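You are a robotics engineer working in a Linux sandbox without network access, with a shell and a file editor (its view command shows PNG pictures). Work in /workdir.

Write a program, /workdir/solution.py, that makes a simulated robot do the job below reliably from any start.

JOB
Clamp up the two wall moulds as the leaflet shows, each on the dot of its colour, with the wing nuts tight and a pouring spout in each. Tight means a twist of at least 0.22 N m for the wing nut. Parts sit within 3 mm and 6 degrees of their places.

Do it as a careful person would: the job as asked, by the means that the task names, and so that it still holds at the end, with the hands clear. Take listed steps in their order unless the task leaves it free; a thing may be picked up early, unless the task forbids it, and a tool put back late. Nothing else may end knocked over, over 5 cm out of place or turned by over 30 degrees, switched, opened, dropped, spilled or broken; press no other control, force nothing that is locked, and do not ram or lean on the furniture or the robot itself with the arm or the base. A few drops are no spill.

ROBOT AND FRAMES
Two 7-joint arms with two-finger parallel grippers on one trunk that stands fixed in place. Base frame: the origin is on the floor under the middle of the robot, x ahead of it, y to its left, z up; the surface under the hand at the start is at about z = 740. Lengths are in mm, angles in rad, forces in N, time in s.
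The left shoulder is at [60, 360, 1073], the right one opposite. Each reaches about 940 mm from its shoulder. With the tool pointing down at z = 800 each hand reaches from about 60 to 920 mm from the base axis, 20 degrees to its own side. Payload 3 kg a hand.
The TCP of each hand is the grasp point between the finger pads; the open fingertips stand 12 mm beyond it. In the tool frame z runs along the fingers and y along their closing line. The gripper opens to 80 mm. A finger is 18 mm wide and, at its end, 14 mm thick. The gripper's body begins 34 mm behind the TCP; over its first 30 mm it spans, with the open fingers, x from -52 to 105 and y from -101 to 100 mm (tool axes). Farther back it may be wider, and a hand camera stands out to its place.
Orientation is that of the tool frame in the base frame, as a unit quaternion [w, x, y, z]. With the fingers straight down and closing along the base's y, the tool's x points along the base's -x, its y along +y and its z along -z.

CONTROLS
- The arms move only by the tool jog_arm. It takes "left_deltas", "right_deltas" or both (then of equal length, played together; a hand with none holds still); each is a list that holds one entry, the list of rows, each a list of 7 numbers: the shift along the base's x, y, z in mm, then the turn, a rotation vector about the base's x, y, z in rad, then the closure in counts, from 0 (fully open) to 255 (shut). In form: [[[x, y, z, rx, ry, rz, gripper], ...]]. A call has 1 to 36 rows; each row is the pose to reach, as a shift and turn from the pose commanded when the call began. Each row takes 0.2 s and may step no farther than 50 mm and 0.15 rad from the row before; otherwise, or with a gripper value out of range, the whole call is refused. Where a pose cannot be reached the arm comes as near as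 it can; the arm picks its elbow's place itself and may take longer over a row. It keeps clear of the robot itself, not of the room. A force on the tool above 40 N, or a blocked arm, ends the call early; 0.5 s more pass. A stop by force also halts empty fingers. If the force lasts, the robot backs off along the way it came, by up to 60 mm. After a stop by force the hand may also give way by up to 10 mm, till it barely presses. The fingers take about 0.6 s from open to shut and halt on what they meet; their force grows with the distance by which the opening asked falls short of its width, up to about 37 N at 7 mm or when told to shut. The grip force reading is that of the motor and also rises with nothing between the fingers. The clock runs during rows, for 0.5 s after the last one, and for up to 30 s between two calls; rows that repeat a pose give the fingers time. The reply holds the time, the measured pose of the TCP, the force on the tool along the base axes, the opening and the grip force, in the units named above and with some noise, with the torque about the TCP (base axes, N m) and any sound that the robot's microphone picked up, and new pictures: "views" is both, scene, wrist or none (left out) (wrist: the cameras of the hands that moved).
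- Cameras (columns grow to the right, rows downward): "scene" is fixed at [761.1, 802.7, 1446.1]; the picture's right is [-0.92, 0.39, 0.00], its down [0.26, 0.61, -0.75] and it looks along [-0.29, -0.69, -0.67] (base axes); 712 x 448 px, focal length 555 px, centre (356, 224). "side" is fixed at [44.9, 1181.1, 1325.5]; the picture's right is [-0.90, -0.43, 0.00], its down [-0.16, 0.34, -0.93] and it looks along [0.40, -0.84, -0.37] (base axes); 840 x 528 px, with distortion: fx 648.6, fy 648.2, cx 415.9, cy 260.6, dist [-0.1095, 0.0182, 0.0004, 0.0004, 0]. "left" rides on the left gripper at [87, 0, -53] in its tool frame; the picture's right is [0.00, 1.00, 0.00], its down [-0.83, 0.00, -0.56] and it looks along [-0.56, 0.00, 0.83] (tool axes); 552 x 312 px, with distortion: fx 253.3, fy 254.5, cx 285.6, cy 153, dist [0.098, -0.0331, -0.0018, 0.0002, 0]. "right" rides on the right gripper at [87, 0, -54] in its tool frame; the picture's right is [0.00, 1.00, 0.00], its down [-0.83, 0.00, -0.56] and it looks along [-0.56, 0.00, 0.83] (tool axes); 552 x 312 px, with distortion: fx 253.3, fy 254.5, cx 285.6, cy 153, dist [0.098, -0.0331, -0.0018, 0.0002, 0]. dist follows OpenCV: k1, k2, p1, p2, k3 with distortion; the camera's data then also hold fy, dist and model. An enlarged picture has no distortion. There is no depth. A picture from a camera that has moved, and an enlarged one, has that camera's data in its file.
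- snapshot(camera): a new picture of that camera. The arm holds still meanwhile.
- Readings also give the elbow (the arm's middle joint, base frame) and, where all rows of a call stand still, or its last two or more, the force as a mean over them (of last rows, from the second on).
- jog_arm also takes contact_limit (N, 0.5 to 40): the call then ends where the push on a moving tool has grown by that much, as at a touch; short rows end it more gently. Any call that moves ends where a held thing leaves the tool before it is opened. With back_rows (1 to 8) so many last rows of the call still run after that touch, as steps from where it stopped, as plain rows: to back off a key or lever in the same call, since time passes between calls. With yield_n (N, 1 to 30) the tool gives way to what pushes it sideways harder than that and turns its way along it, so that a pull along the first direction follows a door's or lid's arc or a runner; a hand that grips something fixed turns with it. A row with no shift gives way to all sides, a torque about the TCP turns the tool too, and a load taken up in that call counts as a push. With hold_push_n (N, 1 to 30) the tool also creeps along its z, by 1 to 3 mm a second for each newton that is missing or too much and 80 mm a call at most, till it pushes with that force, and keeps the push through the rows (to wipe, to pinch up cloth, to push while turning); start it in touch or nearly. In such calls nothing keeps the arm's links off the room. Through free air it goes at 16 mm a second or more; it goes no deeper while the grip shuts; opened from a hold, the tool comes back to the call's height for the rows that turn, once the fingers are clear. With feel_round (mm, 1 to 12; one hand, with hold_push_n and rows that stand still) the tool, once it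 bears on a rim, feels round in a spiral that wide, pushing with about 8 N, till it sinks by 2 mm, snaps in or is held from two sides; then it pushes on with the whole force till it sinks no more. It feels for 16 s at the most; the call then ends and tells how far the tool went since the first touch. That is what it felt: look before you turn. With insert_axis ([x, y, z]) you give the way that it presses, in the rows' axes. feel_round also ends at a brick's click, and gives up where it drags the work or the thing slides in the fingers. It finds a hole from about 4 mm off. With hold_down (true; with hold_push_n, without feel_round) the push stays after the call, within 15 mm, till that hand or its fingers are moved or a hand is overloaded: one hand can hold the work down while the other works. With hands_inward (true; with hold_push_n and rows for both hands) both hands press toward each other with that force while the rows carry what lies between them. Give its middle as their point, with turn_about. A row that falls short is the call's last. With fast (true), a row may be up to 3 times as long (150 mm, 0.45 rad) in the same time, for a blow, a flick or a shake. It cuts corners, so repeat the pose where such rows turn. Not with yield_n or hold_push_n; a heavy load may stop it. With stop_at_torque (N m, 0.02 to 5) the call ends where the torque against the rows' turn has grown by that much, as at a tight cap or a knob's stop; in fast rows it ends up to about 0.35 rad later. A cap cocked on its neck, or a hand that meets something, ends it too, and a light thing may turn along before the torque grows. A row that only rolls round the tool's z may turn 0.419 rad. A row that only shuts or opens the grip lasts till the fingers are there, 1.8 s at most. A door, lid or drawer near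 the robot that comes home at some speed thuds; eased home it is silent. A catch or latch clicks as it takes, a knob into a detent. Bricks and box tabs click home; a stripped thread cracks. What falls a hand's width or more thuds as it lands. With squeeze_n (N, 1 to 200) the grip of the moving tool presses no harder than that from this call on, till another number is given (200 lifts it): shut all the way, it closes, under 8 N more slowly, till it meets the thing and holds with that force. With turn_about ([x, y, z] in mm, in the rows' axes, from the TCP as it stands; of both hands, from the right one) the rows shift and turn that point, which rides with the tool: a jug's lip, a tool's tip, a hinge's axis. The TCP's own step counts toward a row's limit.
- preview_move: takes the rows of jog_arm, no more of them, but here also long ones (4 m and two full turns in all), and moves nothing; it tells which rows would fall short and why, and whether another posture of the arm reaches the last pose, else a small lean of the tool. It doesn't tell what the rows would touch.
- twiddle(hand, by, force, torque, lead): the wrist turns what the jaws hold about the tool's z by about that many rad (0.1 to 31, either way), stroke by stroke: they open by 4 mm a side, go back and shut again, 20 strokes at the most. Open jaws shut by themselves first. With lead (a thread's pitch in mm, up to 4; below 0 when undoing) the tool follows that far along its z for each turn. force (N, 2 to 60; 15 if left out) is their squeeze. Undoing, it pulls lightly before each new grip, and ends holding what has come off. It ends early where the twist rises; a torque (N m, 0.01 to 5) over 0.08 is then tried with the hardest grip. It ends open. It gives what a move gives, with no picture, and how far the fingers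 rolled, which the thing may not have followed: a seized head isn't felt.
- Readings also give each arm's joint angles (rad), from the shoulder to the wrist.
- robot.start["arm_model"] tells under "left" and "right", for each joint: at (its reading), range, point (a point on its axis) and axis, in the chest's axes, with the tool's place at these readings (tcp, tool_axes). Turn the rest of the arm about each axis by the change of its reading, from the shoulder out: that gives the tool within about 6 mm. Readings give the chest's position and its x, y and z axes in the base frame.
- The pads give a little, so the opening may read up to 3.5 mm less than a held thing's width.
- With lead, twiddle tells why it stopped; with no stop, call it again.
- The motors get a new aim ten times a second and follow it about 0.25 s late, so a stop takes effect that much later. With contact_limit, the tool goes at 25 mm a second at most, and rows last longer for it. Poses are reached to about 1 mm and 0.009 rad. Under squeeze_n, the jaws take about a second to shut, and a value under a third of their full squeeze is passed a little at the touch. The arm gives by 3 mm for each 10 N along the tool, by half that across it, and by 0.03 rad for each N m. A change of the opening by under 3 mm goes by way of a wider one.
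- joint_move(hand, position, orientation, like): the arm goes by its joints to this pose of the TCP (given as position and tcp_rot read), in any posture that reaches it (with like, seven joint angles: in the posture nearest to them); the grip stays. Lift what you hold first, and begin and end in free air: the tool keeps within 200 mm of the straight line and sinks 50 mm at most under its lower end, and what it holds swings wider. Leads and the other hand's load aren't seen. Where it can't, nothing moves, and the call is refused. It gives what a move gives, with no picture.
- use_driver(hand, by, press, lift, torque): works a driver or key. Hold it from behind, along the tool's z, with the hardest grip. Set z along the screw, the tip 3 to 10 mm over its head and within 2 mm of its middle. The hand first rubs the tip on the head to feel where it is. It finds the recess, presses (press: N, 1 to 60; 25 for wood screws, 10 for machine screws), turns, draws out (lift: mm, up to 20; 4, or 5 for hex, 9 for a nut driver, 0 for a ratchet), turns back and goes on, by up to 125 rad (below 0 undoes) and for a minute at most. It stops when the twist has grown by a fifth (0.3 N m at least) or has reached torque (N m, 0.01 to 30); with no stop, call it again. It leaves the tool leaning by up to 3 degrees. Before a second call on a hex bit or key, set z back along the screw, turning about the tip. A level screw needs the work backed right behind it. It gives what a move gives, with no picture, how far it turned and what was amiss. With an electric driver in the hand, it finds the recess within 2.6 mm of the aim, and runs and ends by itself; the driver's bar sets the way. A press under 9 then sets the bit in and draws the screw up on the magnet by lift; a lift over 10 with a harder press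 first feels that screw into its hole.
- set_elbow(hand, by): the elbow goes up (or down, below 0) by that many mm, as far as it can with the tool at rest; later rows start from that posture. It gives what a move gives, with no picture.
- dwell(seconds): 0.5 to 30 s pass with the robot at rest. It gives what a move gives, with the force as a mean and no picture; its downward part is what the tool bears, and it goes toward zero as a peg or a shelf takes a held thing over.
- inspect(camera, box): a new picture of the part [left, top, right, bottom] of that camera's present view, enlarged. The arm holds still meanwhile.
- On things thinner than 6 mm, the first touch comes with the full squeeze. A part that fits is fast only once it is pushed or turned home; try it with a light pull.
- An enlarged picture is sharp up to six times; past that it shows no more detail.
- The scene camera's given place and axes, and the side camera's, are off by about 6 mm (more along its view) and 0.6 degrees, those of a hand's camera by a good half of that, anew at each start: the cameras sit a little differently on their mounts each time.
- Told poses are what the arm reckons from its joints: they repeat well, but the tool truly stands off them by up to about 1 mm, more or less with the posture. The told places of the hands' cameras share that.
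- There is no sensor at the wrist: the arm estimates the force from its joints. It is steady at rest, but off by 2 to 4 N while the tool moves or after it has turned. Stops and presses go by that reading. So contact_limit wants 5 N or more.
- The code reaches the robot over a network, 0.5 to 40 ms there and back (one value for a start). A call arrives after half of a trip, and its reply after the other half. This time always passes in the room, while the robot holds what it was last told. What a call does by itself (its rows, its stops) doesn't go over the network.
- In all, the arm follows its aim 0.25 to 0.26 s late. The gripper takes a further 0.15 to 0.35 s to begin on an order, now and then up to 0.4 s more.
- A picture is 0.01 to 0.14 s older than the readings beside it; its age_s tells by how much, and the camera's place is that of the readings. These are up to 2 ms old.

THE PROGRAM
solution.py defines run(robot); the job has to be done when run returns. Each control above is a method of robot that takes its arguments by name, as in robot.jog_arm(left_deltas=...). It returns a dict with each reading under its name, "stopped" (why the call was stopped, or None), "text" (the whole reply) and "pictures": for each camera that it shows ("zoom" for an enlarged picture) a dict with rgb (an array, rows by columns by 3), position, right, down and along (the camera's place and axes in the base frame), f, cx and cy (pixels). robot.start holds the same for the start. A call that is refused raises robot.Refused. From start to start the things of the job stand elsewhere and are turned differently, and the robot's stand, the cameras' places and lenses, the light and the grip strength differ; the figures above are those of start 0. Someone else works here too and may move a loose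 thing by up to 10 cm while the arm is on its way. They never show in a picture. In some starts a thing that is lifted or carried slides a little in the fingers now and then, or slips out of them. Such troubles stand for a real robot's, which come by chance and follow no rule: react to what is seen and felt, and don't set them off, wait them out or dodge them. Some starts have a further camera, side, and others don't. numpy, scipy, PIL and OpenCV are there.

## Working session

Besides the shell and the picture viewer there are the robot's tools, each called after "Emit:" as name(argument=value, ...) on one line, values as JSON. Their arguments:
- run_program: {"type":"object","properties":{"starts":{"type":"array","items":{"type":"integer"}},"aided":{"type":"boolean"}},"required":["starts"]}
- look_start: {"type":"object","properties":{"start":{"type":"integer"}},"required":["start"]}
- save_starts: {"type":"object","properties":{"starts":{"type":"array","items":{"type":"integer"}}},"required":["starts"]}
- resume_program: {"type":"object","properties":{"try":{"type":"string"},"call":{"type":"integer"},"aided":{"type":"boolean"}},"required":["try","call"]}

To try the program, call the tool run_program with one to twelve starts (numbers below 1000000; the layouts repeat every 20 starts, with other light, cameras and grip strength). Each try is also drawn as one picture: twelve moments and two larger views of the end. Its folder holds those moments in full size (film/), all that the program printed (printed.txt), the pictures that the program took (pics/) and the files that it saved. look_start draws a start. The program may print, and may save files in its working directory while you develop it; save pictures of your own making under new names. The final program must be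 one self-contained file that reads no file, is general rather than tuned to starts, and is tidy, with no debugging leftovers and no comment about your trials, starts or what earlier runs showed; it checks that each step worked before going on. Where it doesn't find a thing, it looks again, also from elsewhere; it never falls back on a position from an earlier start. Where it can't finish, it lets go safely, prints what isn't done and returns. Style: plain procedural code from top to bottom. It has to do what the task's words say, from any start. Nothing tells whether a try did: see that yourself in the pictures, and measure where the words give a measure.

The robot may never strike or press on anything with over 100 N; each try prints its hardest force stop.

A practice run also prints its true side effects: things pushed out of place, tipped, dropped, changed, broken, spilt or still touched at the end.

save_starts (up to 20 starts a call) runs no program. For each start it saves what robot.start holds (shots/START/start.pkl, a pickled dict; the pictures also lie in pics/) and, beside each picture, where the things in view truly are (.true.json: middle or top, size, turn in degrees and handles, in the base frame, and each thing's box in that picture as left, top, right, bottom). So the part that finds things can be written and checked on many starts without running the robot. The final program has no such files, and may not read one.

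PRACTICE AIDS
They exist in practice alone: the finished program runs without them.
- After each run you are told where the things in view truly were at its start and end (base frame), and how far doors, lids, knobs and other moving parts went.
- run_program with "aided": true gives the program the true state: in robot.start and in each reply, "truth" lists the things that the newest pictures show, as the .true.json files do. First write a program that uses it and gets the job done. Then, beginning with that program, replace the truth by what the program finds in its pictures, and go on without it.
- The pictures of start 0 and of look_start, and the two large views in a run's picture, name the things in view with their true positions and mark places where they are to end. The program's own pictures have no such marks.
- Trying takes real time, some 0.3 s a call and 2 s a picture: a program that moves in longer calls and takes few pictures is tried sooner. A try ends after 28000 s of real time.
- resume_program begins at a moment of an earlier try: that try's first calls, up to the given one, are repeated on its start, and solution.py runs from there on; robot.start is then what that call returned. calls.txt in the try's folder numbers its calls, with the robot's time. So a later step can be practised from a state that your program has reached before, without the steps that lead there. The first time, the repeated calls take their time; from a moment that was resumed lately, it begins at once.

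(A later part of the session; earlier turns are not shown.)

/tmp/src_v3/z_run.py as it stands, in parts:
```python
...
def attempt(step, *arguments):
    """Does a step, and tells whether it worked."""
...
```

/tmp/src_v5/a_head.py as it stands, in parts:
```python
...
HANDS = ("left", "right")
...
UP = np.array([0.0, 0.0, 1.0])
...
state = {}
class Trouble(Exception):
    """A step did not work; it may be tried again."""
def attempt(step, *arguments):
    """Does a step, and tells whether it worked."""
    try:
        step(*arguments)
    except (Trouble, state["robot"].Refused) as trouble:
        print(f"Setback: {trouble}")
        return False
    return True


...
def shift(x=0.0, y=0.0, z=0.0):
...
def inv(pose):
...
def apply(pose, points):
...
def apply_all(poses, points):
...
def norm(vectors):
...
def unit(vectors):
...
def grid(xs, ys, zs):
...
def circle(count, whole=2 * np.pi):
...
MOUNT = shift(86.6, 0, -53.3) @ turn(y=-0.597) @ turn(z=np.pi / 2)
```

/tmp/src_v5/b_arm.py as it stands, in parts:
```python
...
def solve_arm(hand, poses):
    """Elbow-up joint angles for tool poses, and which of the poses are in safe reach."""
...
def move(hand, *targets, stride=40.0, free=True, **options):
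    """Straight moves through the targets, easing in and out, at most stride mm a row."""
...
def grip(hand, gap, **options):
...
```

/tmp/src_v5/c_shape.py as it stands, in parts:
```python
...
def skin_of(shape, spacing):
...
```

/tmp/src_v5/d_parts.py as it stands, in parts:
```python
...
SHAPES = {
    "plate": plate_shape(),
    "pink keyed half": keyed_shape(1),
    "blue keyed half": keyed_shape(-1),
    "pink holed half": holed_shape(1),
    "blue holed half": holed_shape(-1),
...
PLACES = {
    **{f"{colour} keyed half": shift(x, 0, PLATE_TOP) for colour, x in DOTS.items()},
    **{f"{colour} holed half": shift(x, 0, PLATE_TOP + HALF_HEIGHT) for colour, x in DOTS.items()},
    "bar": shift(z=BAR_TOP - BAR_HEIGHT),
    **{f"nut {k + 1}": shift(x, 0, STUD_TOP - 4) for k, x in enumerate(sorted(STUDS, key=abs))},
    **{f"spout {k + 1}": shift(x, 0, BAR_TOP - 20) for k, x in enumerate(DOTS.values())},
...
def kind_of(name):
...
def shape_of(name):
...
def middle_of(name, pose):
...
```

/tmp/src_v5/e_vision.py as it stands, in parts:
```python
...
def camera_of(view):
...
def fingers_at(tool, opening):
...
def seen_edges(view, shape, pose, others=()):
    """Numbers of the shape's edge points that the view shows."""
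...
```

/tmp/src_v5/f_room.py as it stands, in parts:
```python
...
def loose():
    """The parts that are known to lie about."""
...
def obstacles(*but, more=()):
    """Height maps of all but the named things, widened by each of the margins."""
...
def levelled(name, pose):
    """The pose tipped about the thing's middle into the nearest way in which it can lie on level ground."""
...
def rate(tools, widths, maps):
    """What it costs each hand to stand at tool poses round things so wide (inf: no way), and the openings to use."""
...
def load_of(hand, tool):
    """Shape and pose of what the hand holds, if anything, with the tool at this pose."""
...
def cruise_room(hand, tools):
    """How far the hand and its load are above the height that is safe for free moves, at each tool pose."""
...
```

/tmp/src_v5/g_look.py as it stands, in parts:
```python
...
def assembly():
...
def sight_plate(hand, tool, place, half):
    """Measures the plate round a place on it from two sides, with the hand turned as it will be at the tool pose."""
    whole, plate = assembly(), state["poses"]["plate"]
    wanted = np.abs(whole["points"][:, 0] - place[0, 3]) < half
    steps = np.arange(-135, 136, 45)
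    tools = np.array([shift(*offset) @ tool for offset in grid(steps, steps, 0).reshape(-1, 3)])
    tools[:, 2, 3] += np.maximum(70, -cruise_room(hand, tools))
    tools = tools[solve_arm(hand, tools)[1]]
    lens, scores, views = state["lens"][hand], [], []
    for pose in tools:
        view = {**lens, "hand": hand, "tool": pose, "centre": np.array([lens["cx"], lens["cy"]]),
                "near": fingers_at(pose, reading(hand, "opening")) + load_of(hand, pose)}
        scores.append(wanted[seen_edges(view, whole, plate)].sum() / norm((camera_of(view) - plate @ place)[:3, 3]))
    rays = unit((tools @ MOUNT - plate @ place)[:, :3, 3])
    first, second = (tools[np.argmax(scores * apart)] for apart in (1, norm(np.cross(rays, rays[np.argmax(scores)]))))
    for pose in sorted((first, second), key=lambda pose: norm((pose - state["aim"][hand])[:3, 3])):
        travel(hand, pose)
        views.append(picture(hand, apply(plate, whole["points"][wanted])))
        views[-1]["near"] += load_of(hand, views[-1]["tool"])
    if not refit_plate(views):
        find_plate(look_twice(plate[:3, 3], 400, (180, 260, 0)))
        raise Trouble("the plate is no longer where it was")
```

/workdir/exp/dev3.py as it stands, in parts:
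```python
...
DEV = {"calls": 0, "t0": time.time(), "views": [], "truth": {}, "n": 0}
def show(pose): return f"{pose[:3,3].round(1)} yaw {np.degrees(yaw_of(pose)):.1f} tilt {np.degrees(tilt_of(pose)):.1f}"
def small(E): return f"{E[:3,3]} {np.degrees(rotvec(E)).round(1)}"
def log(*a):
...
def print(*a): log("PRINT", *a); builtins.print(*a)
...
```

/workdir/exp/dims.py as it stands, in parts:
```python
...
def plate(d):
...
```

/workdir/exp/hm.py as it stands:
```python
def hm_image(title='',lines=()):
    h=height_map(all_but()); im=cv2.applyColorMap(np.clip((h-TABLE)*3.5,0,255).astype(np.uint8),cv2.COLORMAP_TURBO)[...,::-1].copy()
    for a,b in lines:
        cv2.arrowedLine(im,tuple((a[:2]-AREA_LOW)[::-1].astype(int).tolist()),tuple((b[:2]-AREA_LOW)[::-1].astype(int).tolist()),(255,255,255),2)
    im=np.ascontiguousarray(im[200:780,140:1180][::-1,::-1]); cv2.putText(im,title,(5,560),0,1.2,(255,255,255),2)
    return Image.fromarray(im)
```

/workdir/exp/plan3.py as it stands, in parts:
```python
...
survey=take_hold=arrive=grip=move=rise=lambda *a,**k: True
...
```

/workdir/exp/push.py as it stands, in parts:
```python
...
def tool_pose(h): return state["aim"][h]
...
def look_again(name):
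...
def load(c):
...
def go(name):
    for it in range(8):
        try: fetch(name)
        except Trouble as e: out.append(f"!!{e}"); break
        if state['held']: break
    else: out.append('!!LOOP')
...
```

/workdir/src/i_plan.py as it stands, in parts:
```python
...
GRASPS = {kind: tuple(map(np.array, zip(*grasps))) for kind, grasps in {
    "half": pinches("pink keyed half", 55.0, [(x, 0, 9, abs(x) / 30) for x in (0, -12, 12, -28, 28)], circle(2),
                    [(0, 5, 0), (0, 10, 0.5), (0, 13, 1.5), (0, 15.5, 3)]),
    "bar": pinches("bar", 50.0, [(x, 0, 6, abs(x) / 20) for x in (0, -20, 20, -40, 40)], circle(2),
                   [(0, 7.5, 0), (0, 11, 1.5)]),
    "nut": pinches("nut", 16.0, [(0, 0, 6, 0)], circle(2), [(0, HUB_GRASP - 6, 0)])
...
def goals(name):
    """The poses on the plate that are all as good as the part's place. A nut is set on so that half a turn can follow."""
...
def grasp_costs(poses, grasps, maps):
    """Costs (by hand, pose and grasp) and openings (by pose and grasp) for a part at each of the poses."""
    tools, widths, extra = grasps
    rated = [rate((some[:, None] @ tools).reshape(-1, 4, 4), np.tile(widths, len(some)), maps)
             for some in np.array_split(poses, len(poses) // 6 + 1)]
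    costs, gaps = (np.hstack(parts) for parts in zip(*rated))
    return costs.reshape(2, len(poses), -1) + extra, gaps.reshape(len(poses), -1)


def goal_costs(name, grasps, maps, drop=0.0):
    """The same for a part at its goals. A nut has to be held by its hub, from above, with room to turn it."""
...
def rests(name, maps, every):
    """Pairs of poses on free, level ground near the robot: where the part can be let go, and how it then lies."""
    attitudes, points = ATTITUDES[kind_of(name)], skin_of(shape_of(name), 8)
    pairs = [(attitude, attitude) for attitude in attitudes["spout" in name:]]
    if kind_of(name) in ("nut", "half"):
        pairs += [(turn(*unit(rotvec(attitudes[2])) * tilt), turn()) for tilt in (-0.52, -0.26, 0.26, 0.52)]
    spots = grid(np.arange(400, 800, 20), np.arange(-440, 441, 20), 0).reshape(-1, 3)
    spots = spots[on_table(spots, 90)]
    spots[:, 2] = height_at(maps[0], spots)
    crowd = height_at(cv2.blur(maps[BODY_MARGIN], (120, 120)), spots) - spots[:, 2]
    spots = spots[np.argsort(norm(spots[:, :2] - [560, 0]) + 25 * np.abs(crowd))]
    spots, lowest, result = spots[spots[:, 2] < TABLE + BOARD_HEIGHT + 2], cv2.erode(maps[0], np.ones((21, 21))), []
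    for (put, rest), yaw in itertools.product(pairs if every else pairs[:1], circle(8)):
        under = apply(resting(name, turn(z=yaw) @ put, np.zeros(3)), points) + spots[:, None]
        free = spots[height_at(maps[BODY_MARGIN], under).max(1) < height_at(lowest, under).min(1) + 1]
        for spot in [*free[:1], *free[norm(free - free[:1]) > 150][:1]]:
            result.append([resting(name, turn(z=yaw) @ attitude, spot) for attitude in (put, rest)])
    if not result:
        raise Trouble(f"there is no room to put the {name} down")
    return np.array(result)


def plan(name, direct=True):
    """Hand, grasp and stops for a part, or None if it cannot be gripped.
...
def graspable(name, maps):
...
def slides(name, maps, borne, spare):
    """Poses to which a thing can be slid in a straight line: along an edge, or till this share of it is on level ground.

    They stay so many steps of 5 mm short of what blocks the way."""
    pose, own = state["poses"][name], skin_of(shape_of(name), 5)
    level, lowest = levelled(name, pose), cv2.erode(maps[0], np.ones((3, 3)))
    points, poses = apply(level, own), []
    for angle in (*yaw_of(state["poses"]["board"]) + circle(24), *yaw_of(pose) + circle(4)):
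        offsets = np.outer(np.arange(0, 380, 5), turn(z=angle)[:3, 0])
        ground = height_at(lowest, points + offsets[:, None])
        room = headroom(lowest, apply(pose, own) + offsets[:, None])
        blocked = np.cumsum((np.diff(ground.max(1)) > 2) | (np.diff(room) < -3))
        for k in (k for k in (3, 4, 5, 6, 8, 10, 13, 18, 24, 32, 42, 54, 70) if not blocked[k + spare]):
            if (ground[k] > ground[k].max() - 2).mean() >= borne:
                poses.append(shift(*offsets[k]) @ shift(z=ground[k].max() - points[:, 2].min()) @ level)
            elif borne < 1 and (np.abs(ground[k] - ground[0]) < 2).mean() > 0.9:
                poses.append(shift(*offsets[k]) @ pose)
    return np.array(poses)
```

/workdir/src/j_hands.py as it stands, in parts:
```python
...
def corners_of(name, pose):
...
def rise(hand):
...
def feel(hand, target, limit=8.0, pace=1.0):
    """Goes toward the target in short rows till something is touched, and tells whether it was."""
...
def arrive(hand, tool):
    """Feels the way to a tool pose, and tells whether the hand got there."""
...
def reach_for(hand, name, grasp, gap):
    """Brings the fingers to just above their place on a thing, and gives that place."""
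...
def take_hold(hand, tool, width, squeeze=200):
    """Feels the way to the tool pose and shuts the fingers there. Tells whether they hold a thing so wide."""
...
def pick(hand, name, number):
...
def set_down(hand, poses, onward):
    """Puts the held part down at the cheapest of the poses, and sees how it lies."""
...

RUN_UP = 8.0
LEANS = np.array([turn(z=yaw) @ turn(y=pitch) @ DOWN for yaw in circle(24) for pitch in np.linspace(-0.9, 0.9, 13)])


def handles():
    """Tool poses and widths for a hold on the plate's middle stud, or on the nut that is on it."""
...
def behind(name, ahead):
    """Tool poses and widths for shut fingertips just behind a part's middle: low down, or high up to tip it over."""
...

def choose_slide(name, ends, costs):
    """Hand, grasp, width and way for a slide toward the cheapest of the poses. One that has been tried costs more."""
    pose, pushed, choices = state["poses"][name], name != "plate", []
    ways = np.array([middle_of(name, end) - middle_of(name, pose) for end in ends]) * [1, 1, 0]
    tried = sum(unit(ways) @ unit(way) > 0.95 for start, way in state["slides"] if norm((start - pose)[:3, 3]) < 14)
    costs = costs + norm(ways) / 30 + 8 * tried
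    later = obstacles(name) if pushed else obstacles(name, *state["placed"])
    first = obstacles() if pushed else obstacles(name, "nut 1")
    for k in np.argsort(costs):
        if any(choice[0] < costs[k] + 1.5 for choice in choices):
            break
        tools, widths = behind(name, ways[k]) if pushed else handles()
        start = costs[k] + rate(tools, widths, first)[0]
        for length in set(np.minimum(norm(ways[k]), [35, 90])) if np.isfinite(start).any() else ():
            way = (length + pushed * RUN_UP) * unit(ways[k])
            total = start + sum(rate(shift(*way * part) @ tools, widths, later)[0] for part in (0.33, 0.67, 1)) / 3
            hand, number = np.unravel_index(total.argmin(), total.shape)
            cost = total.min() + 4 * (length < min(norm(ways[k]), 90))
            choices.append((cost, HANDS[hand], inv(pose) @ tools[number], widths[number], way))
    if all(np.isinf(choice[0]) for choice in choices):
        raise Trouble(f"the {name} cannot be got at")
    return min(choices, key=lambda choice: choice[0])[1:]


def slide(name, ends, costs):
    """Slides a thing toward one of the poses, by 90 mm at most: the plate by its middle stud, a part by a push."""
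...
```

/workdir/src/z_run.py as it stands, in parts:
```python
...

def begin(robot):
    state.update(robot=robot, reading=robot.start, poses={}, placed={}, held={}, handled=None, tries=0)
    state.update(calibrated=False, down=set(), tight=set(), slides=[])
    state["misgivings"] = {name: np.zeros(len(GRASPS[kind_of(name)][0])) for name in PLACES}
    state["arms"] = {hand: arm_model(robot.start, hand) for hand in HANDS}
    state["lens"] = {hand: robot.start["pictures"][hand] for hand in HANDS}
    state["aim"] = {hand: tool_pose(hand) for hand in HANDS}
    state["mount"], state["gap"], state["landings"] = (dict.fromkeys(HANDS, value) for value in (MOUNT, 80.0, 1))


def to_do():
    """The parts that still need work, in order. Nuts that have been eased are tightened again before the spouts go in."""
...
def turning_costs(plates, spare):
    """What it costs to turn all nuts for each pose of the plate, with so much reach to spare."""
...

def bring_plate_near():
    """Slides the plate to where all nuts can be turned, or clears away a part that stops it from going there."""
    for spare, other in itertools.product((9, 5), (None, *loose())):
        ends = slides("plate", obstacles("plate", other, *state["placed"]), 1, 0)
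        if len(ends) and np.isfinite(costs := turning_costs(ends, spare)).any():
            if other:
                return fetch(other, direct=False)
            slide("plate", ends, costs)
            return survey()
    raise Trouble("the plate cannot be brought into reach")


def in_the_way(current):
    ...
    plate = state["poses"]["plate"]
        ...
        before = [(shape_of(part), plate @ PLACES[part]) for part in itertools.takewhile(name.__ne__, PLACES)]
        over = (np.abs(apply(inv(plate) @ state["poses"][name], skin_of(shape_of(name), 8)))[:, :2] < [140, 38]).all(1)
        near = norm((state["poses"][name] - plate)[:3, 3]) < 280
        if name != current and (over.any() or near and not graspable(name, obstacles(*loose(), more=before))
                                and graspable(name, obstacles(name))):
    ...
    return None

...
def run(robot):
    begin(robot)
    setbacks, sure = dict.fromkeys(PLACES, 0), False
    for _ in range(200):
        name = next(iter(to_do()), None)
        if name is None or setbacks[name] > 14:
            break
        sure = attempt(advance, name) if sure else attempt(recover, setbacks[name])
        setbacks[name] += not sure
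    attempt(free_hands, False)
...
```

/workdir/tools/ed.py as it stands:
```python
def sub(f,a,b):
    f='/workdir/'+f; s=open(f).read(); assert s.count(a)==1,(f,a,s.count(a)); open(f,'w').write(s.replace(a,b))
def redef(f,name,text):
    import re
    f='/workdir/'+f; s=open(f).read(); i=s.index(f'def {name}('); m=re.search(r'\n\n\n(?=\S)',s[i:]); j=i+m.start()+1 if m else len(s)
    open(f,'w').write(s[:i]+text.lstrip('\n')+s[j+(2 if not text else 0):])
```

```bash
cd /workdir; export OMP_NUM_THREADS=1; cat > /tmp/e.py <<'E'
exec(open('/workdir/tools/ed.py').read())
redef('src/j_hands.py','choose_slide','''
def choose_slide(name, ends, costs):
    """Cost, hand, grasp, width and way of the best slide toward one of the poses, by 90 mm at most.

    A slide that repeats or undoes an earlier one costs more."""
    pose, pushed, best = state["poses"][name], name != "plate", (np.inf,)
    ways = ways_to(name, ends)
    tried = sum(unit(ways) @ unit(way) > 0.95 for start, way in state["slides"] if norm((start - pose)[:3, 3]) < 12)
    costs = costs + norm(ways) / 30 + 8 * tried
    later = obstacles(name) if pushed else obstacles(name, *state["placed"])
    first = obstacles() if pushed else obstacles(name, "nut 1")
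    for k in np.argsort(costs):
        if best[0] <= costs[k] + 1.5:
            break
        tools, widths = behind(name, ways[k]) if pushed else handles()
        start = costs[k] + rate(tools, widths, first)[0]
        for length in set(np.minimum(norm(ways[k]), [35, 90])) if np.isfinite(start).any() else ():
            way = (length + pushed * RUN_UP) * unit(ways[k])
            total = start + sum(rate(shift(*way * part) @ tools, widths, later)[0] for part in (0.33, 0.67, 1)) / 3
            total += 3 * (length < min(norm(ways[k]), 90))
            hand, number = np.unravel_index(total.argmin(), total.shape)
            if total.min() < best[0]:
                best = total.min(), HANDS[hand], inv(pose) @ tools[number], widths[number], way
    return best
''')
redef('src/j_hands.py','slide','''
def slide(name, cost, *choice):
    """Slides a thing as chosen: the plate by its middle stud, a part by a push from the side."""
    if np.isinf(cost):
        raise Trouble(f"the {name} cannot be got at")
    (hand, grasp, width, way), pushed = choice, name != "plate"
    state["slides"].append((state["poses"][name], way))
    tool = reach_for(hand, name, grasp, 0 if pushed else width + 14)
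    if not (arrive(hand, tool) if pushed else take_hold(hand, tool, width)):
        raise Trouble(f"the fingers did not get at the {name}")
    feel(hand, shift(*way) @ state["aim"][hand], 18 if pushed else 25, 3)
    moved = (tool_pose(hand) - tool)[:3, 3] - pushed * RUN_UP * unit(way)
    state["poses"][name] = shift(*moved[:2]) @ state["poses"][name]
    state["slides"].append((state["poses"][name], -way))
    if pushed:
        move(hand, shift(*-4 * unit(way)) @ state["aim"][hand], free=False)
    else:
        grip(hand, width + 14)
    rise(hand)
''')
sub('src/i_plan.py','''    return np.array(poses)
''','''    return np.reshape(poses, (-1, 4, 4))


def ways_to(name, ends):
    """The level ways from where a thing lies to each of the poses."""
    return np.reshape([middle_of(name, end) - middle_of(name, state["poses"][name]) for end in ends], (-1, 3)) * (1 - UP)
''')
sub('src/i_plan.py','return costs.reshape(2, len(poses), -1) + extra, gaps.reshape(len(poses), -1)','return costs.reshape(2, -1, len(tools)) + extra, gaps.reshape(-1, len(tools))')
redef('src/z_run.py','fetch','''
def get_at(name):
    """Pushes a part toward where it can be gripped, squarely if it can, or clears away another part that hinders it."""
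    pose, maps = state["poses"][name], obstacles(name)
    movable = [other for other in loose() if other != name and graspable(other, obstacles(other))]
    for other in movable:
        if graspable(name, obstacles(name, other)):
            return fetch(other, direct=False)
    ends = slides(name, maps, 0.65, 1)
    there, farther = (grasp_costs(shift(x) @ ends, GRASPS[kind_of(name)], maps)[0].min((0, 2)) for x in (0, 10))
    costs = np.minimum(there + np.minimum(farther, 12), NO_GRASP + norm(ends[:, :2, 3] - [560, 0]) / 8)
    x, y, z = np.abs(unit(ways_to(name, ends)) @ pose[:3, :3]).T
    choice = choose_slide(name, ends, costs + 8 * (x * y - z))
    for other in movable:
        if choice[0] > NO_GRASP and norm(corners_of(name, pose) - state["poses"][other][:3, 3]).min() < 130:
            return fetch(other, direct=False)
    slide(name, *choice)
    return look_again(name)


def fetch(name, direct=True):
    """Does one move toward holding a part as its place needs: picks it up, puts it down anew, or gets at it."""
    route = plan(name, direct)
    if not route:
        return get_at(name)
    hand, number, stops = route
    pick(hand, name, number)
    return stops and set_down(hand, *stops)
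''')
sub('src/j_hands.py','RUN_UP = 8.0\n','RUN_UP = 8.0\nNO_GRASP = 40.0  # the least cost of a slide after which a part still cannot be gripped\n')
E
python /tmp/e.py; sed -i 's/range(8)/range(12)/' exp/push.py
(python exp/push.py 0_d1 8_d2 19_d1 1_e >/tmp/o1 2>&1 & python exp/push.py 9_d0 11_d3 >/tmp/o2 2>&1; wait; cat /tmp/o1 /tmp/o2 | sed 's/ z \[.*\] by/ by/' | tr -s ' ' | tr -d '\n' | sed 's/\([0-9]*_[de]\)/\n\1/g')
```

```text
0_d1 blue keyed half [813.06 36.36 769.65] yaw -87.65 tilt 169.06 31s  [SLIDE blue keyed half r at [806. -34. 772.] by [ 0. 98.]]  [SLIDE blue keyed half l at [809. 61. 772.] by [ 0. 98.]] PICK blue keyed half [blue keyed half l w55 tilt 33 > part 90] PICK blue keyed half [blue keyed half r w55 tilt 60 > part 0] PICK blue keyed half
8_d2 bar [776.61 -10.88 751. ] yaw 90.01 tilt 0.00 10s PICK spout 
219_d1 blue keyed half [656.47 39.63 762.99] yaw 97.19 tilt 25.76 8s  [SLIDE blue keyed half l at [665. 113. 777.] by [ 0. -98.]]  [SLIDE blue keyed half l at [682. 25. 777.] by [-19. -71.]] PICK blue keyed half
1_e pink keyed half [803.64 65.43 760.62] yaw -89.48 tilt 166.24 6s PICK spout 
29_d0 pink keyed half [855.61 56.38 769.3 ] yaw -90.30 tilt 165.69 11s PICK spout 
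211_d3 bar [779.15 9.34 751. ] yaw 90.08 tilt 0.00 43s  [SLIDE bar l at [782. 168. 770.] by [ 0. -43.]]  [SLIDE bar l at [782. 135. 770.] by [ 0. -43.]]  [SLIDE bar l at [783. 98. 768.] by [ 0. -43.]]  [SLIDE bar r at [ 780. -255. 770.] by [-0. 98.]]  [SLIDE bar r at [ 779. -165. 770.] by [-0. 43.]]  [SLIDE bar r at [ 781. -131. 768.] by [-0. 43.]]  [SLIDE bar l at [782. 223. 770.] by [ 0. -98.]]  [SLIDE bar l at [782. 135. 770.] by [ 0. -43.]]  [SLIDE bar l at [783. 98. 768.] by [ 0. -43.]]  [SLIDE bar r at [ 780. -255. 770.] by [-0. 98.]]  [SLIDE bar r at [ 779. -165. 770.] by [-0. 43.]]  [SLIDE bar r at [ 781. -131. 768.] by [-0. 43.]] !!LOOP
```

```bash
cd /workdir; export OMP_NUM_THREADS=1; cat > /tmp/a.py <<'E'
__name__='x'
exec(open('/workdir/exp/push.py').read())
for c in sys.argv[1:]:
    load(c); name='spout 2'; print(show(state['poses'][name]), state['placed'].keys())
    maps, grasps = obstacles(name), GRASPS[kind_of(name)]
    here = grasp_costs(state["poses"][name][None], grasps, maps)[0][:, 0]
    onward = goal_costs(name, grasps, obstacles(*loose()))[0].min(1)
    print(np.isfinite(here).sum(1),np.isfinite(onward).sum(1))
    print(np.unique(np.round(np.degrees([np.arccos(-(state['poses'][name]@g)[2,2]) for g in grasps[0][np.isfinite(here).any(0)]]))))
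    r=plan(name,False); print(r[:2],r[2] is None); r=plan(name,True); print(r[:2],r[2] is None)
E
python /tmp/a.py 8_d2 9_d0 1_e
```

```text
[786.61 139.94 751.  ] yaw 0.00 tilt 0.00 dict_keys(['pink keyed half', 'blue keyed half', 'pink holed half', 'blue holed half'])
[18  0] [192 216]
[15. 30. nan]
('left', np.int64(396)) True
('left', np.int64(396)) True
[825.14 207.86 751.  ] yaw 0.01 tilt 0.00 dict_keys([])
[24  0] [192 216]
[ 0. 15. 30. nan]
('left', np.int64(396)) True
('left', np.int64(396)) True
[648.94  41.7  751.  ] yaw -0.02 tilt 0.00 dict_keys([])
[81 77] [192 216]
[ 0. 15. 30. 45.]
('left', np.int64(396)) True
('left', np.int64(396)) True/tmp/a.py:9: RuntimeWarning: invalid value encountered in arccos
  print(np.unique(np.round(np.degrees([np.arccos(-(state['poses'][name]@g)[2,2]) for g in grasps[0][np.isfinite(here).any(0)]]))))
```

```bash
cd /workdir; export OMP_NUM_THREADS=1; cat > /tmp/e.py <<'E'
exec(open('/workdir/tools/ed.py').read())
sub('src/i_plan.py','''    pairs = [(attitude, attitude) for attitude in attitudes["spout" in name:]]
''','''    pairs = [(attitude, attitude) for attitude in attitudes]
    if "spout" in name:  # it lies more safely than it stands on its stem
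        pairs.append(pairs.pop(0))
''')
sub('src/i_plan.py','''[(x, 0, 6, abs(x) / 20) for x in (0, -20, 20, -40, 40)], circle(2),
''','''[(x, 0, 6, abs(x) / 20) for x in (0, -20, 20, -40, 40, -90, 90)], circle(2),
''')
E
python /tmp/e.py
(python exp/push.py 8_d2 1_e >/tmp/o1 2>&1 & python exp/push.py 9_d0 11_d3 >/tmp/o2 2>&1; wait; cat /tmp/o1 /tmp/o2 | sed 's/ z \[.*\] by/ by/' | tr -s ' ' | tr '\n' ' ' | sed 's/\([0-9]*_[de]\)/\n\1/g')
```

```text
8_d2 bar [776.61 -10.88 751. ] yaw 90.01 tilt 0.00 28s PICK spout 2 [spout 2 l w30 tilt 0 > part 0]   [SLIDE bar l at [773. 148. 770.] by [ 0. -43.]]   [SLIDE bar l at [778. 114. 768.] by [ 0. -43.]]   [SLIDE bar l at [778. 76. 768.] by [ 0. -43.]] PICK bar 
1_e pink keyed half [803.64 65.43 760.62] yaw -89.48 tilt 166.24 10s PICK spout 2 [spout 2 r w30 tilt 0 > part 0] !!the pink keyed half cannot be got at 
9_d0 pink keyed half [855.61 56.38 769.3 ] yaw -90.30 tilt 165.69 76s PICK spout 2 [spout 2 l w30 tilt 0 > part 0]   [SLIDE pink keyed half l at [859. 124. 771.] by [ -0. -23.]]   [SLIDE pink keyed half l at [859. 109. 771.] by [ -0. -23.]]   [SLIDE pink keyed half l at [859. 94. 771.] by [ -0. -23.]]   [SLIDE pink keyed half l at [848. 81. 771.] by [ 0. -23.]]   [SLIDE pink keyed half l at [845. 64. 771.] by [ -0. -23.]]   [SLIDE pink keyed half l at [845. 49. 771.] by [ -0. -23.]]   [SLIDE pink keyed half l at [845. 34. 771.] by [ -0. -23.]]   [SLIDE pink keyed half l at [844. 19. 771.] by [ 0. -23.]]   [SLIDE pink keyed half r at [859. 4. 771.] by [ -0. -23.]] !!the pink keyed half cannot be got at 
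11_d3 bar [779.15 9.34 751. ] yaw 90.08 tilt 0.00 19s   [SLIDE bar l at [782. 168. 770.] by [ 0. -43.]]   [SLIDE bar l at [782. 135. 770.] by [ 0. -43.]]   [SLIDE bar l at [783. 98. 768.] by [ 0. -43.]]   [SLIDE bar l at [820. 59. 771.] by [-12. -46.]] PICK bar 
```

```bash
cd /workdir; export OMP_NUM_THREADS=1; cat > /tmp/a.py <<'E'
exec(open('/workdir/tools/off.py').read())
for s in sys.argv[1:]:
    state.clear(); state.update(pickle.load(open(f'cases/021_start{s}.end','rb'))); done=dict(state['placed']); plate=state['poses']['plate']
    for n in PLACES: state['poses'].pop(n)
    state['placed']={}
    for name in PLACES:
        G=GRASPS[kind_of(name)]; C=goal_costs(name,G,obstacles())[0]; o=[]
        for h,hand in enumerate(HANDS):
            if np.isinf(C[h]).all() or name in('blue keyed half','blue holed half','nut 3','spout 2'): continue
            g,k=np.unravel_index(C[h].argmin(),C[h].shape); place=goals(name)[g]; tool=plate@place@G[0][k]; state['held']={hand:(name,inv(G[0][k]),G[1][k])}
            whole=assembly(); wanted=np.abs(whole["points"][:, 0] - place[0, 3]) < (150 if name=='bar' else 70)
            steps = np.arange(-135, 136, 45); O=grid(steps, steps, 0).reshape(-1, 3)
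            tools = np.array([shift(*offset) @ tool for offset in O]); tools[:, 2, 3] += np.maximum(70, -cruise_room(hand, tools)); ok=solve_arm(hand, tools)[1]; tools,O=tools[ok],O[ok]
            lens=state['lens'][hand]; S=[]
            for pose in tools:
                view = {**lens, "hand": hand, "tool": pose, "centre": np.array([lens["cx"], lens["cy"]]),"near": fingers_at(pose, G[1][k]) + load_of(hand, pose)}
                S.append(wanted[seen_edges(view, whole, plate)].sum() / norm((camera_of(view) - plate @ place)[:3, 3]))
            rays = unit((tools @ MOUNT - plate @ place)[:, :3, 3])
            for S in (np.array(S),np.array(S)*(O[:,0]<=0)):
                a=S.argmax(); ap=norm(np.cross(rays,rays[a])); b=(S*ap).argmax(); o.append(f"{hand[0]} {O[a,:2].astype(int)}{O[b,:2].astype(int)} {S[a]:.1f} {S[b]:.1f} {ap[b]:.2f} |")
        if o: print(s,name[-10:],*o)
        state['held']={}; state['placed'][name]=done[name]; state['poses'][name]=plate@done[name]
E
python /tmp/a.py 2 14 | tr -s ' '
```

```text
2 keyed half l [-45 0][ 45 -45] 2.7 2.3 0.59 | l [-45 0][ 0 -90] 2.7 1.9 0.61 | r [-90 45][45 0] 3.2 2.7 0.74 | r [-90 45][ 0 90] 3.2 2.3 0.55 |
2 holed half l [-90 0][ 45 -45] 4.2 3.4 0.77 | l [-90 0][ 0 -90] 4.2 2.6 0.72 | r [-90 45][45 0] 4.5 3.7 0.75 | r [-90 45][0 0] 4.5 3.2 0.55 |
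2 bar l [-135 0][-135 135] 4.8 4.1 0.43 | l [-135 0][-135 135] 4.8 4.1 0.43 | r [-135 45][ 90 -135] 2.6 0.7 0.94 | r [-135 45][-135 -90] 2.6 1.3 0.48 |
2 nut 1 l [0 0][ 0 135] 5.0 3.3 0.64 | l [0 0][ 0 135] 5.0 3.3 0.64 | r [0 0][ 0 -135] 4.9 3.3 0.64 | r [0 0][ 0 -135] 4.9 3.3 0.64 |
2 nut 2 l [ 0 -45][ 0 135] 3.8 2.3 0.82 | l [ 0 -45][ 0 135] 3.8 2.3 0.82 | r [ 0 -90][ 0 90] 3.4 2.6 0.84 | r [ 0 -90][ 0 90] 3.4 2.6 0.84 |
2 spout 1 l [-45 0][90 45] 5.0 3.8 0.63 | l [-45 0][-135 -45] 5.0 3.3 0.43 | r [45 0][-135 -45] 5.1 4.3 0.76 | r [0 0][-135 -45] 5.0 4.3 0.60 |
14 keyed half l [90 0][-90 -45] 2.9 2.8 0.84 | l [-90 -45][ 0 -90] 2.8 2.3 0.59 | r [0 0][-90 0] 3.2 3.2 0.51 | r [0 0][-90 0] 3.2 3.2 0.51 |
14 holed half l [90 0][-90 -45] 4.1 3.8 0.87 | l [-90 0][ 0 -90] 3.8 2.9 0.68 | r [0 0][-90 0] 4.8 4.2 0.51 | r [0 0][-90 0] 4.8 4.2 0.51 |
14 bar l [-135 45][135 90] 5.1 3.5 0.87 | l [-135 45][-135 -90] 5.1 3.5 0.58 | r [-135 -45][-135 45] 5.3 4.7 0.38 | r [-135 -45][-135 45] 5.3 4.7 0.38 |
14 nut 1 l [0 0][ 0 135] 4.9 3.3 0.64 | l [0 0][ 0 135] 4.9 3.3 0.64 | r [0 0][ 0 -135] 5.0 3.2 0.63 | r [0 0][ 0 -135] 5.0 3.2 0.63 |
14 nut 2 l [ 0 45][ 0 -135] 3.6 2.2 0.82 | l [ 0 45][ 0 -135] 3.6 2.2 0.82 |
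14 spout 1 l [-45 -45][90 45] 5.3 4.6 0.74 | l [-45 -45][ 0 90] 5.3 2.6 0.60 | r [-45 0][ 90 -90] 5.1 3.6 0.70 | r [-45 0][ 0 -90] 5.1 4.0 0.43 |
```

```bash
cd /workdir; export OMP_NUM_THREADS=1; cat > /tmp/e.py <<'E'
exec(open('/workdir/tools/ed.py').read())
sub('src/g_look.py','grid(steps, steps, 0).reshape(-1, 3)])\n    tools[:, 2, 3]','grid(steps[steps <= 0], steps, 0).reshape(-1, 3)])\n    tools[:, 2, 3]')
sub('src/g_look.py','''as it will be at the tool pose."""''','''as it will be at the tool pose.

    The load is kept from going behind the plate, where it would be hard to get back if it fell."""''')
sub('src/z_run.py','slide("plate", ends, costs)','slide("plate", *choose_slide("plate", ends, costs))')
sub('src/z_run.py','''    setbacks, sure = dict.fromkeys(PLACES, 0), False
    for _ in range(200):
        name = next(iter(to_do()), None)
        if name is None or setbacks[name] > 14:
            break
        sure = attempt(advance, name) if sure else attempt(recover, setbacks[name])
''','''    steps, setbacks, sure = dict.fromkeys(PLACES, 0), dict.fromkeys(PLACES, 0), False
    while to_do() and max(steps.values()) < MOST_STEPS:
        name = to_do()[0]
        sure = attempt(advance, name) if sure else attempt(recover, setbacks[name])
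        steps[name] += 1
''')
sub('src/z_run.py','''the job

def begin''','''the job

MOST_STEPS = 40  # for any one part, setbacks included


def begin''')
E
python /tmp/e.py; (python exp/plan3.py 3 7 9 >/tmp/o1 2>&1 & python exp/plan3.py 12 13 10 >/tmp/o2 2>&1; wait; cat /tmp/o1 /tmp/o2 | sed 's/ z \[[^]]*\] y \[[^]]*\]//g' | tr -s ' ')
```

```text
3 27s [SLIDE plate l at [794. 96. 813.] by [-17. -10.]] [nut 1 r w16 tilt 0 > part 0] [nut 2 r w16 tilt 0 > part 0]
7 94s [pink holed half l w55 tilt 0 > part 0] [SLIDE plate l at [804. 57. 813.] by [-6. 90.]] [SLIDE plate l at [798. 147. 813.] by [-10. 39.]] [SLIDE pink keyed half l at [898. 237. 771.] by [-11. 42.]] [SLIDE pink keyed half l at [891. 272. 771.] by [-25. 95.]] [blue holed half r w55 tilt 0 > part 0] [nut 2 r w16 tilt 0 > part 0] [nut 3 l w3 tilt 0 > part 0]
9 42s [nut 2 r w3 tilt 15 > part 0] [SLIDE blue keyed half r at [ 893. -172. 771.] by [-47. -9.]]
12 24s [SLIDE plate l at [796. 25. 813.] by [-17. 10.]] [nut 3 r w36 tilt 0 > part 0]
13 80s [SLIDE plate l at [794. 46. 813.] by [-13. 7.]] [SLIDE blue keyed half r at [ 914. -225. 771.] by [-58. -6.]] [nut 1 r w16 tilt 0 > part 0] [nut 2 r w36 tilt 30 > part 0]
10 24s [nut 1 r w36 tilt 15 > part 0] [nut 2 r w36 tilt 0 > part 0]
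```

```bash
cd /workdir; export OMP_NUM_THREADS=1; grep -A14 "> slide" runs/021_start7/dev.txt | grep "slide\|feel\|accept last\|look_again\|PRINT" | cut -c1-150 | head -30; cat > /tmp/a.py <<'E'
exec(open('/workdir/tools/off.py').read()); exec(open('/workdir/exp/hm.py').read())
for s in (3,7,9,13):
    state.clear(); state.update(pickle.load(open(f'runs/{"015" if s<12 else "020"}_start{s}/log.pkl','rb'))['state'])
    hm_image(str(s)).save(f'/tmp/h{s}.png')
E
python /tmp/a.py; python tools/mont.py view/h.png 2 0.5 /tmp/h{3,7,9,13}.png
```

```text
[136 266.3 430] > slide plate
[139 279.4 441] accept last_look plate [802.8  57.7 751.1] yaw 93.9 tilt 0.2 q 0.63/1142 ERR [-0.   0.8  0.1] -0.1 0.2
[141 281.5 444] accept last_look plate [803.1  57.8 751. ] yaw 93.9 tilt 0.1 q 0.68/955 ERR [ 0.1  0.8 -0. ] -0.1 0.1
[143 285.2 446] feel False left [0.08 0.32 0.  ] F [-0.1  0.7  0.4]
[145 288.2 452] feel False left [2.6  2.69 0.5 ] F [ 6.8  2.4 -1.8]
[168 321.6 531] > slide pink keyed half
[172 360.2 562] accept last_look pink keyed half [879.4 303.2 750.8] yaw -80.5 tilt 0.9 q 0.84/90 ERR [-0.6  0.4  0.3] -0.5 0.9
[174 362.2 565] accept last_look pink keyed half [877.9 304.3 749. ] yaw -81.3 tilt 0.8 q 0.70/56 ERR [-2.2  1.3 -1.5] -1.3 0.8
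[176 365.8 568] feel False left [-0.03  0.08 -0.11] F [-0.7  1.   0.1]
[177 368.0 571] feel True left [40.67  0.38  2.79] F [ 0.5 -2.5 -1. ]
[184 381.5 586] REJECT look_again pink keyed half [826.2 300.1 751.6] yaw -81.6 tilt 2.8 q 0.19/677 ERR [-45.4  -2.8   1.1] -0.6 2.8
[184 381.5 586] PRINT Setback: the pink keyed half is not where it was left
[209 417.4 679] > slide pink keyed half
[213 456.2 709] accept last_look pink keyed half [870.1 303.3 749.8] yaw -81.4 tilt 1.0 q 0.82/178 ERR [-0.7  0.2 -0.7] -0.4 1.0
[215 458.2 712] accept last_look pink keyed half [869.3 302.9 749.5] yaw -81.3 tilt 0.9 q 0.76/55 ERR [-1.5 -0.1 -1. ] -0.3 0.9
[217 462.0 715] feel False left [ 0.02 -0.18  0.12] F [ 0.  -1.5 -0.6]
[218 466.6 722] feel False left [0.15 0.33 1.32] F [2.8 2.2 1.9]
[227 482.6 738] accept look_again pink keyed half [825.2 292.1 750.2] yaw -80.5 tilt 0.3 q 0.86/664 ERR [ 0.3  0.  -0.3] -0.5 0.3
[230 492.8 750] accept last_look pink keyed half [824.8 292.7 749.9] yaw -80.5 tilt 0.3 q 0.80/325 ERR [-0.3  0.7 -0.6] -0.5 0.3
[232 494.9 753] accept last_look pink keyed half [824.7 293.1 750.2] yaw -80.5 tilt 0.3 q 0.77/321 ERR [-0.3  1.1 -0.3] -0.5 0.3
[234 498.5 756] feel False left [ 0.02 -0.16  0.2 ] F [-0.1  0.1 -0.5]
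```

View /workdir/view/h.png

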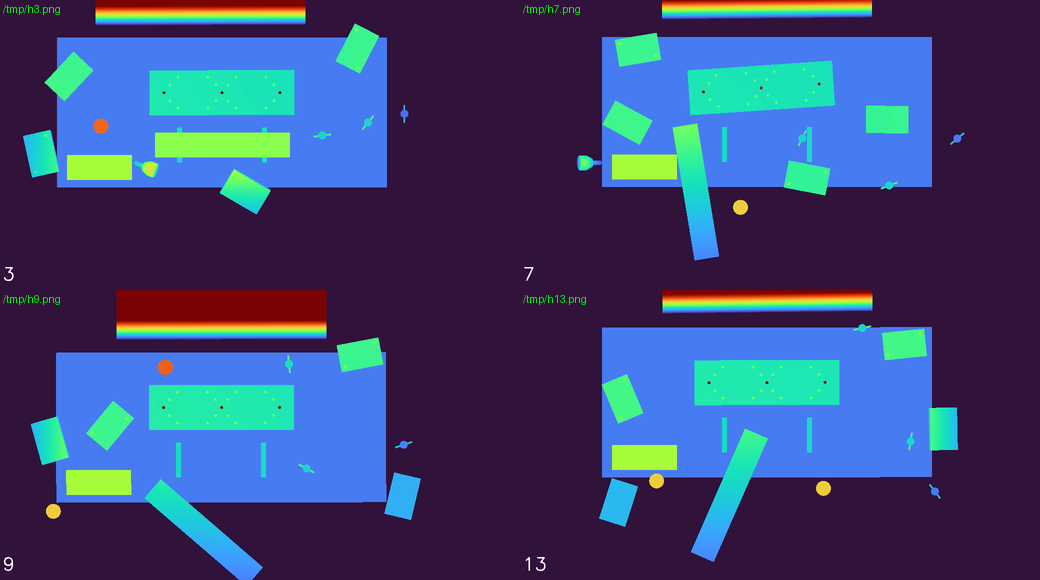

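```bash
cd /workdir; export OMP_NUM_THREADS=1; cat > /tmp/e.py <<'E'
exec(open('/workdir/tools/ed.py').read())
redef('src/z_run.py','bring_plate_near','''
def overlaps(name, plates, border):
    """For each pose of the plate, whether the part reaches into its outline, widened by the border."""
    points = apply_all(inv(plates) @ state["poses"][name], skin_of(shape_of(name), 5))
    return (np.abs(points[..., :2]) < SHAPES["plate"]["corners"][:, :2].max(0) + border).all(2).any(1)


def bring_plate_near():
    """Slides the plate to where all nuts can be turned, or clears away a part that stops it from going there."""
    ends = slides("plate", obstacles("plate", *PLACES), 1, 0)
    costs = np.minimum(turning_costs(ends, 9), turning_costs(ends, 5) + 1)
    if np.isinf(costs).all():
        raise Trouble("the plate cannot be brought into reach")
    halfway = (ends + levelled("plate", state["poses"]["plate"])) / 2
    met = {name: overlaps(name, halfway, 1) | overlaps(name, ends, 1) for name in loose()}
    best = np.argmin(costs + norm(ways_to("plate", ends)) / 20 + 3 * sum(met.values()))
    for name in met:
        if met[name][best]:
            return fetch(name, direct=False)
    slide("plate", *choose_slide("plate", ends, np.where(sum(met.values()), np.inf, costs)))
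    return survey()
''')
sub('src/z_run.py','''        over = (np.abs(apply(inv(plate) @ state["poses"][name], skin_of(shape_of(name), 8)))[:, :2] < [140, 38]).all(1)
        near = norm((state["poses"][name] - plate)[:3, 3]) < 280
        if name != current and (over.any() or near''','''        over, near = overlaps(name, plate[None], -6), norm((state["poses"][name] - plate)[:3, 3]) < 280
        if name != current and (over.any() or near''')
E
python /tmp/e.py; (python exp/plan3.py 3 7 >/tmp/o1 2>&1 & python exp/plan3.py 12 13 >/tmp/o2 2>&1; wait; cat /tmp/o1 /tmp/o2 | sed 's/ z \[[^]]*\] y \[[^]]*\]//g' | tr -s ' ')
```

```text
3 29s [SLIDE plate l at [794. 96. 813.] by [-17. -10.]] [nut 1 r w16 tilt 0 > part 0] [nut 2 r w16 tilt 0 > part 0]
7 62s [SLIDE plate l at [804. 57. 813.] by [-18. -18.]] [SLIDE pink keyed half l at [930. 293. 772.] by [-58. 0.]] [pink keyed half l w55 tilt 0 > part 0] [blue holed half r w55 tilt 0 > part 0] [nut 3 r w3 tilt 15 > part 0]
12 22s [SLIDE plate l at [796. 25. 813.] by [-17. 10.]] [nut 3 r w36 tilt 0 > part 0]
13 60s [SLIDE plate l at [794. 46. 813.] by [-13. 7.]] [SLIDE blue keyed half r at [ 914. -225. 771.] by [-58. -6.]] [nut 1 r w16 tilt 0 > part 0] [nut 2 r w36 tilt 30 > part 0]
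```

```bash
cd /workdir; export OMP_NUM_THREADS=1; cat > /tmp/e.py <<'E'
exec(open('/workdir/tools/ed.py').read())
sub('src/a_head.py','''    """Does a step, and tells whether it worked."""''','''    """Does a step, and tells whether it worked. A refused call or a search that comes up empty is a setback too."""''')
sub('src/a_head.py','except (Trouble, state["robot"].Refused) as trouble:','except (Trouble, state["robot"].Refused, LookupError, ValueError) as trouble:')
E
python /tmp/e.py
cat > tools/final.sh <<'E'
cd /workdir; cat src/*.py > solution.py
python - <<'P'
import ast,re,builtins,collections
s=open('solution.py').read(); t=ast.parse(s)
loads=collections.Counter(n.id for n in ast.walk(t) if isinstance(n,ast.Name) and isinstance(n.ctx,ast.Load))
defs={n.id for n in ast.walk(t) if isinstance(n,ast.Name) and isinstance(n.ctx,ast.Store)}|{n.name for n in ast.walk(t) if isinstance(n,(ast.FunctionDef,ast.ClassDef))}|{n.arg for n in ast.walk(t) if isinstance(n,ast.arg)}
print('unused',[d for d in defs if not loads[d] and d not in('_','run')])
print('undefined',[l for l in loads if l not in defs and not hasattr(builtins,l)])
for f in ast.walk(t):
    if isinstance(f,ast.FunctionDef):
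        L={n.id for n in ast.walk(f) if isinstance(n,ast.Name) and isinstance(n.ctx,ast.Load)}
        S={n.id for n in ast.walk(f) if isinstance(n,ast.Name) and isinstance(n.ctx,ast.Store)}|{n.arg for n in ast.walk(f) if isinstance(n,ast.arg)}
        if S-L-{'_'}: print('local unused',f.name,S-L-{'_'})
print('long',[(i+1,len(l)) for i,l in enumerate(s.split('\n')) if len(l)>125]); print('gaps',[s[:m.start()].count('\n') for m in re.finditer(r'\n{4,}|[^\n]\n\n?(def |# ---)(?<!----\n\ndef )',s) if '# ---' not in s[:m.start()].split('\n')[-1]], len(s.split('\n')),'lines')
import solution
P
E
sh tools/final.sh; grep -n "DEV\b" solution.py | head -2
```

```text
unused ['tilt_of', 'back_project', 'score', 'in_reach']
undefined ['np', 'ConvexHull', 'itertools', 'cv2', 'Rotation', 'trouble']
local unused patches {'score'}
local unused goal_costs {'cost'}
long [(999, 128), (1216, 126)]
gaps [241, 424, 773] 1907 lines
```

```bash
cd /workdir; export OMP_NUM_THREADS=1; cat >> tools/off.py <<'E'
def tilt_of(pose): return np.arccos(np.clip(pose[2, 2], -1, 1))
E
sed -i 's/^def show(pose): return/def tilt_of(pose): return np.arccos(np.clip(pose[2, 2], -1, 1))\n&/' exp/dev3.py
cat > /tmp/e.py <<'E'
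exec(open('/workdir/tools/ed.py').read())
redef('src/a_head.py','tilt_of',''); redef('src/e_vision.py','back_project',''); redef('src/b_arm.py','in_reach','')
for f in ('c_shape','e_vision'): s=open(f'/workdir/src/{f}.py').read(); open(f'/workdir/src/{f}.py','w').write('\n'+s)
s=open('/workdir/src/g_look.py').read(); open('/workdir/src/g_look.py','w').write('\n\n# ---------------------------------------------------------------- looking\n'+s)
s=open('/workdir/src/d_parts.py').read(); open('/workdir/src/d_parts.py','w').write('\n\n# ---------------------------------------------------------------- the things of the job\n'+s)
E
python /tmp/e.py; sh tools/final.sh; awk 'length>121{print FILENAME":"FNR": "$0}' src/*.py; grep -n "" src/*.py | grep -B3 "^src/[a-z_]*.py:[0-9]*:# ---" | grep -c .
```

```text
unused ['score']
undefined ['np', 'ConvexHull', 'itertools', 'cv2', 'Rotation', 'trouble']
local unused patches {'score'}
local unused goal_costs {'cost'}
long [(991, 128), (1208, 126)]
gaps [] 1899 lines
src/g_look.py:36:     return [view for side in (0.3, -0.3) for view in look(hand, point, distance, half, lean=0.35, side=side * SIDE[hand])]
src/h_find.py:45:     """For each cell of the table, the share of the views that show the colour at that height, but for the named things."""
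src/h_find.py:107:         guesses = [guess for guess in guesses if guess[:3, 0] @ state["poses"]["bar"][:3, 0] * state["placed"]["bar"][0, 0] > 0]
src/h_find.py:208:     return all(norm((middle_of(name, pose) - point)[:2]) > apart for name, pose in state["poses"].items() if is_small(name))
src/i_plan.py:16:                 (own[::9] @ solid["planes"][:, :3].T + solid["planes"][:, 3]).max(1).min() > 6 for solid in hand["solids"]):
src/i_plan.py:48:         tools = np.array([stud_tool(hand, plate, name, angle) for plate in plates for angle in np.linspace(-SWEEP, SWEEP, 9)])
src/i_plan.py:54:     """The poses on the plate that are all as good as the part's place. A nut is set on so that half a turn can follow."""
src/i_plan.py:77:             off = inv(stud_tool(hand, plate, name, np.pi / 2, PLACES[name][2, 3])) @ plate @ goals(name)[:, None] @ grasps[0]
src/i_plan.py:78:             cost += np.where((off[..., 0, 0] > 0.8) & (off[..., 2, 2] > 0.975) & (norm(off[..., :2, 3]) < 7), sweep, np.inf)
src/j_hands.py:32:     return bool(send(hand, between(hand, start, target, np.arange(1, count + 1) / count), contact_limit=limit)["stopped"])
src/j_hands.py:188:         sight_plate(hand, state["poses"]["plate"] @ goal @ inv(state["held"][hand][1]), goal, 150 if name == "bar" else 70)
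src/k_nuts.py:21:     return send(hand, [axis @ turn(z=-a) @ shift(z=-PITCH * a / (2 * np.pi)) @ inv(axis) @ start for a in angles], **options)
src/z_run.py:19:     """The parts that still need work, in order. Nuts that have been eased are tightened again before the spouts go in."""
src/z_run.py:27:         ways = np.array([norm((state["poses"]["plate"] @ PLACES[name] - pose)[:2, 3]) for name, pose in zip(names, poses)])
64
```

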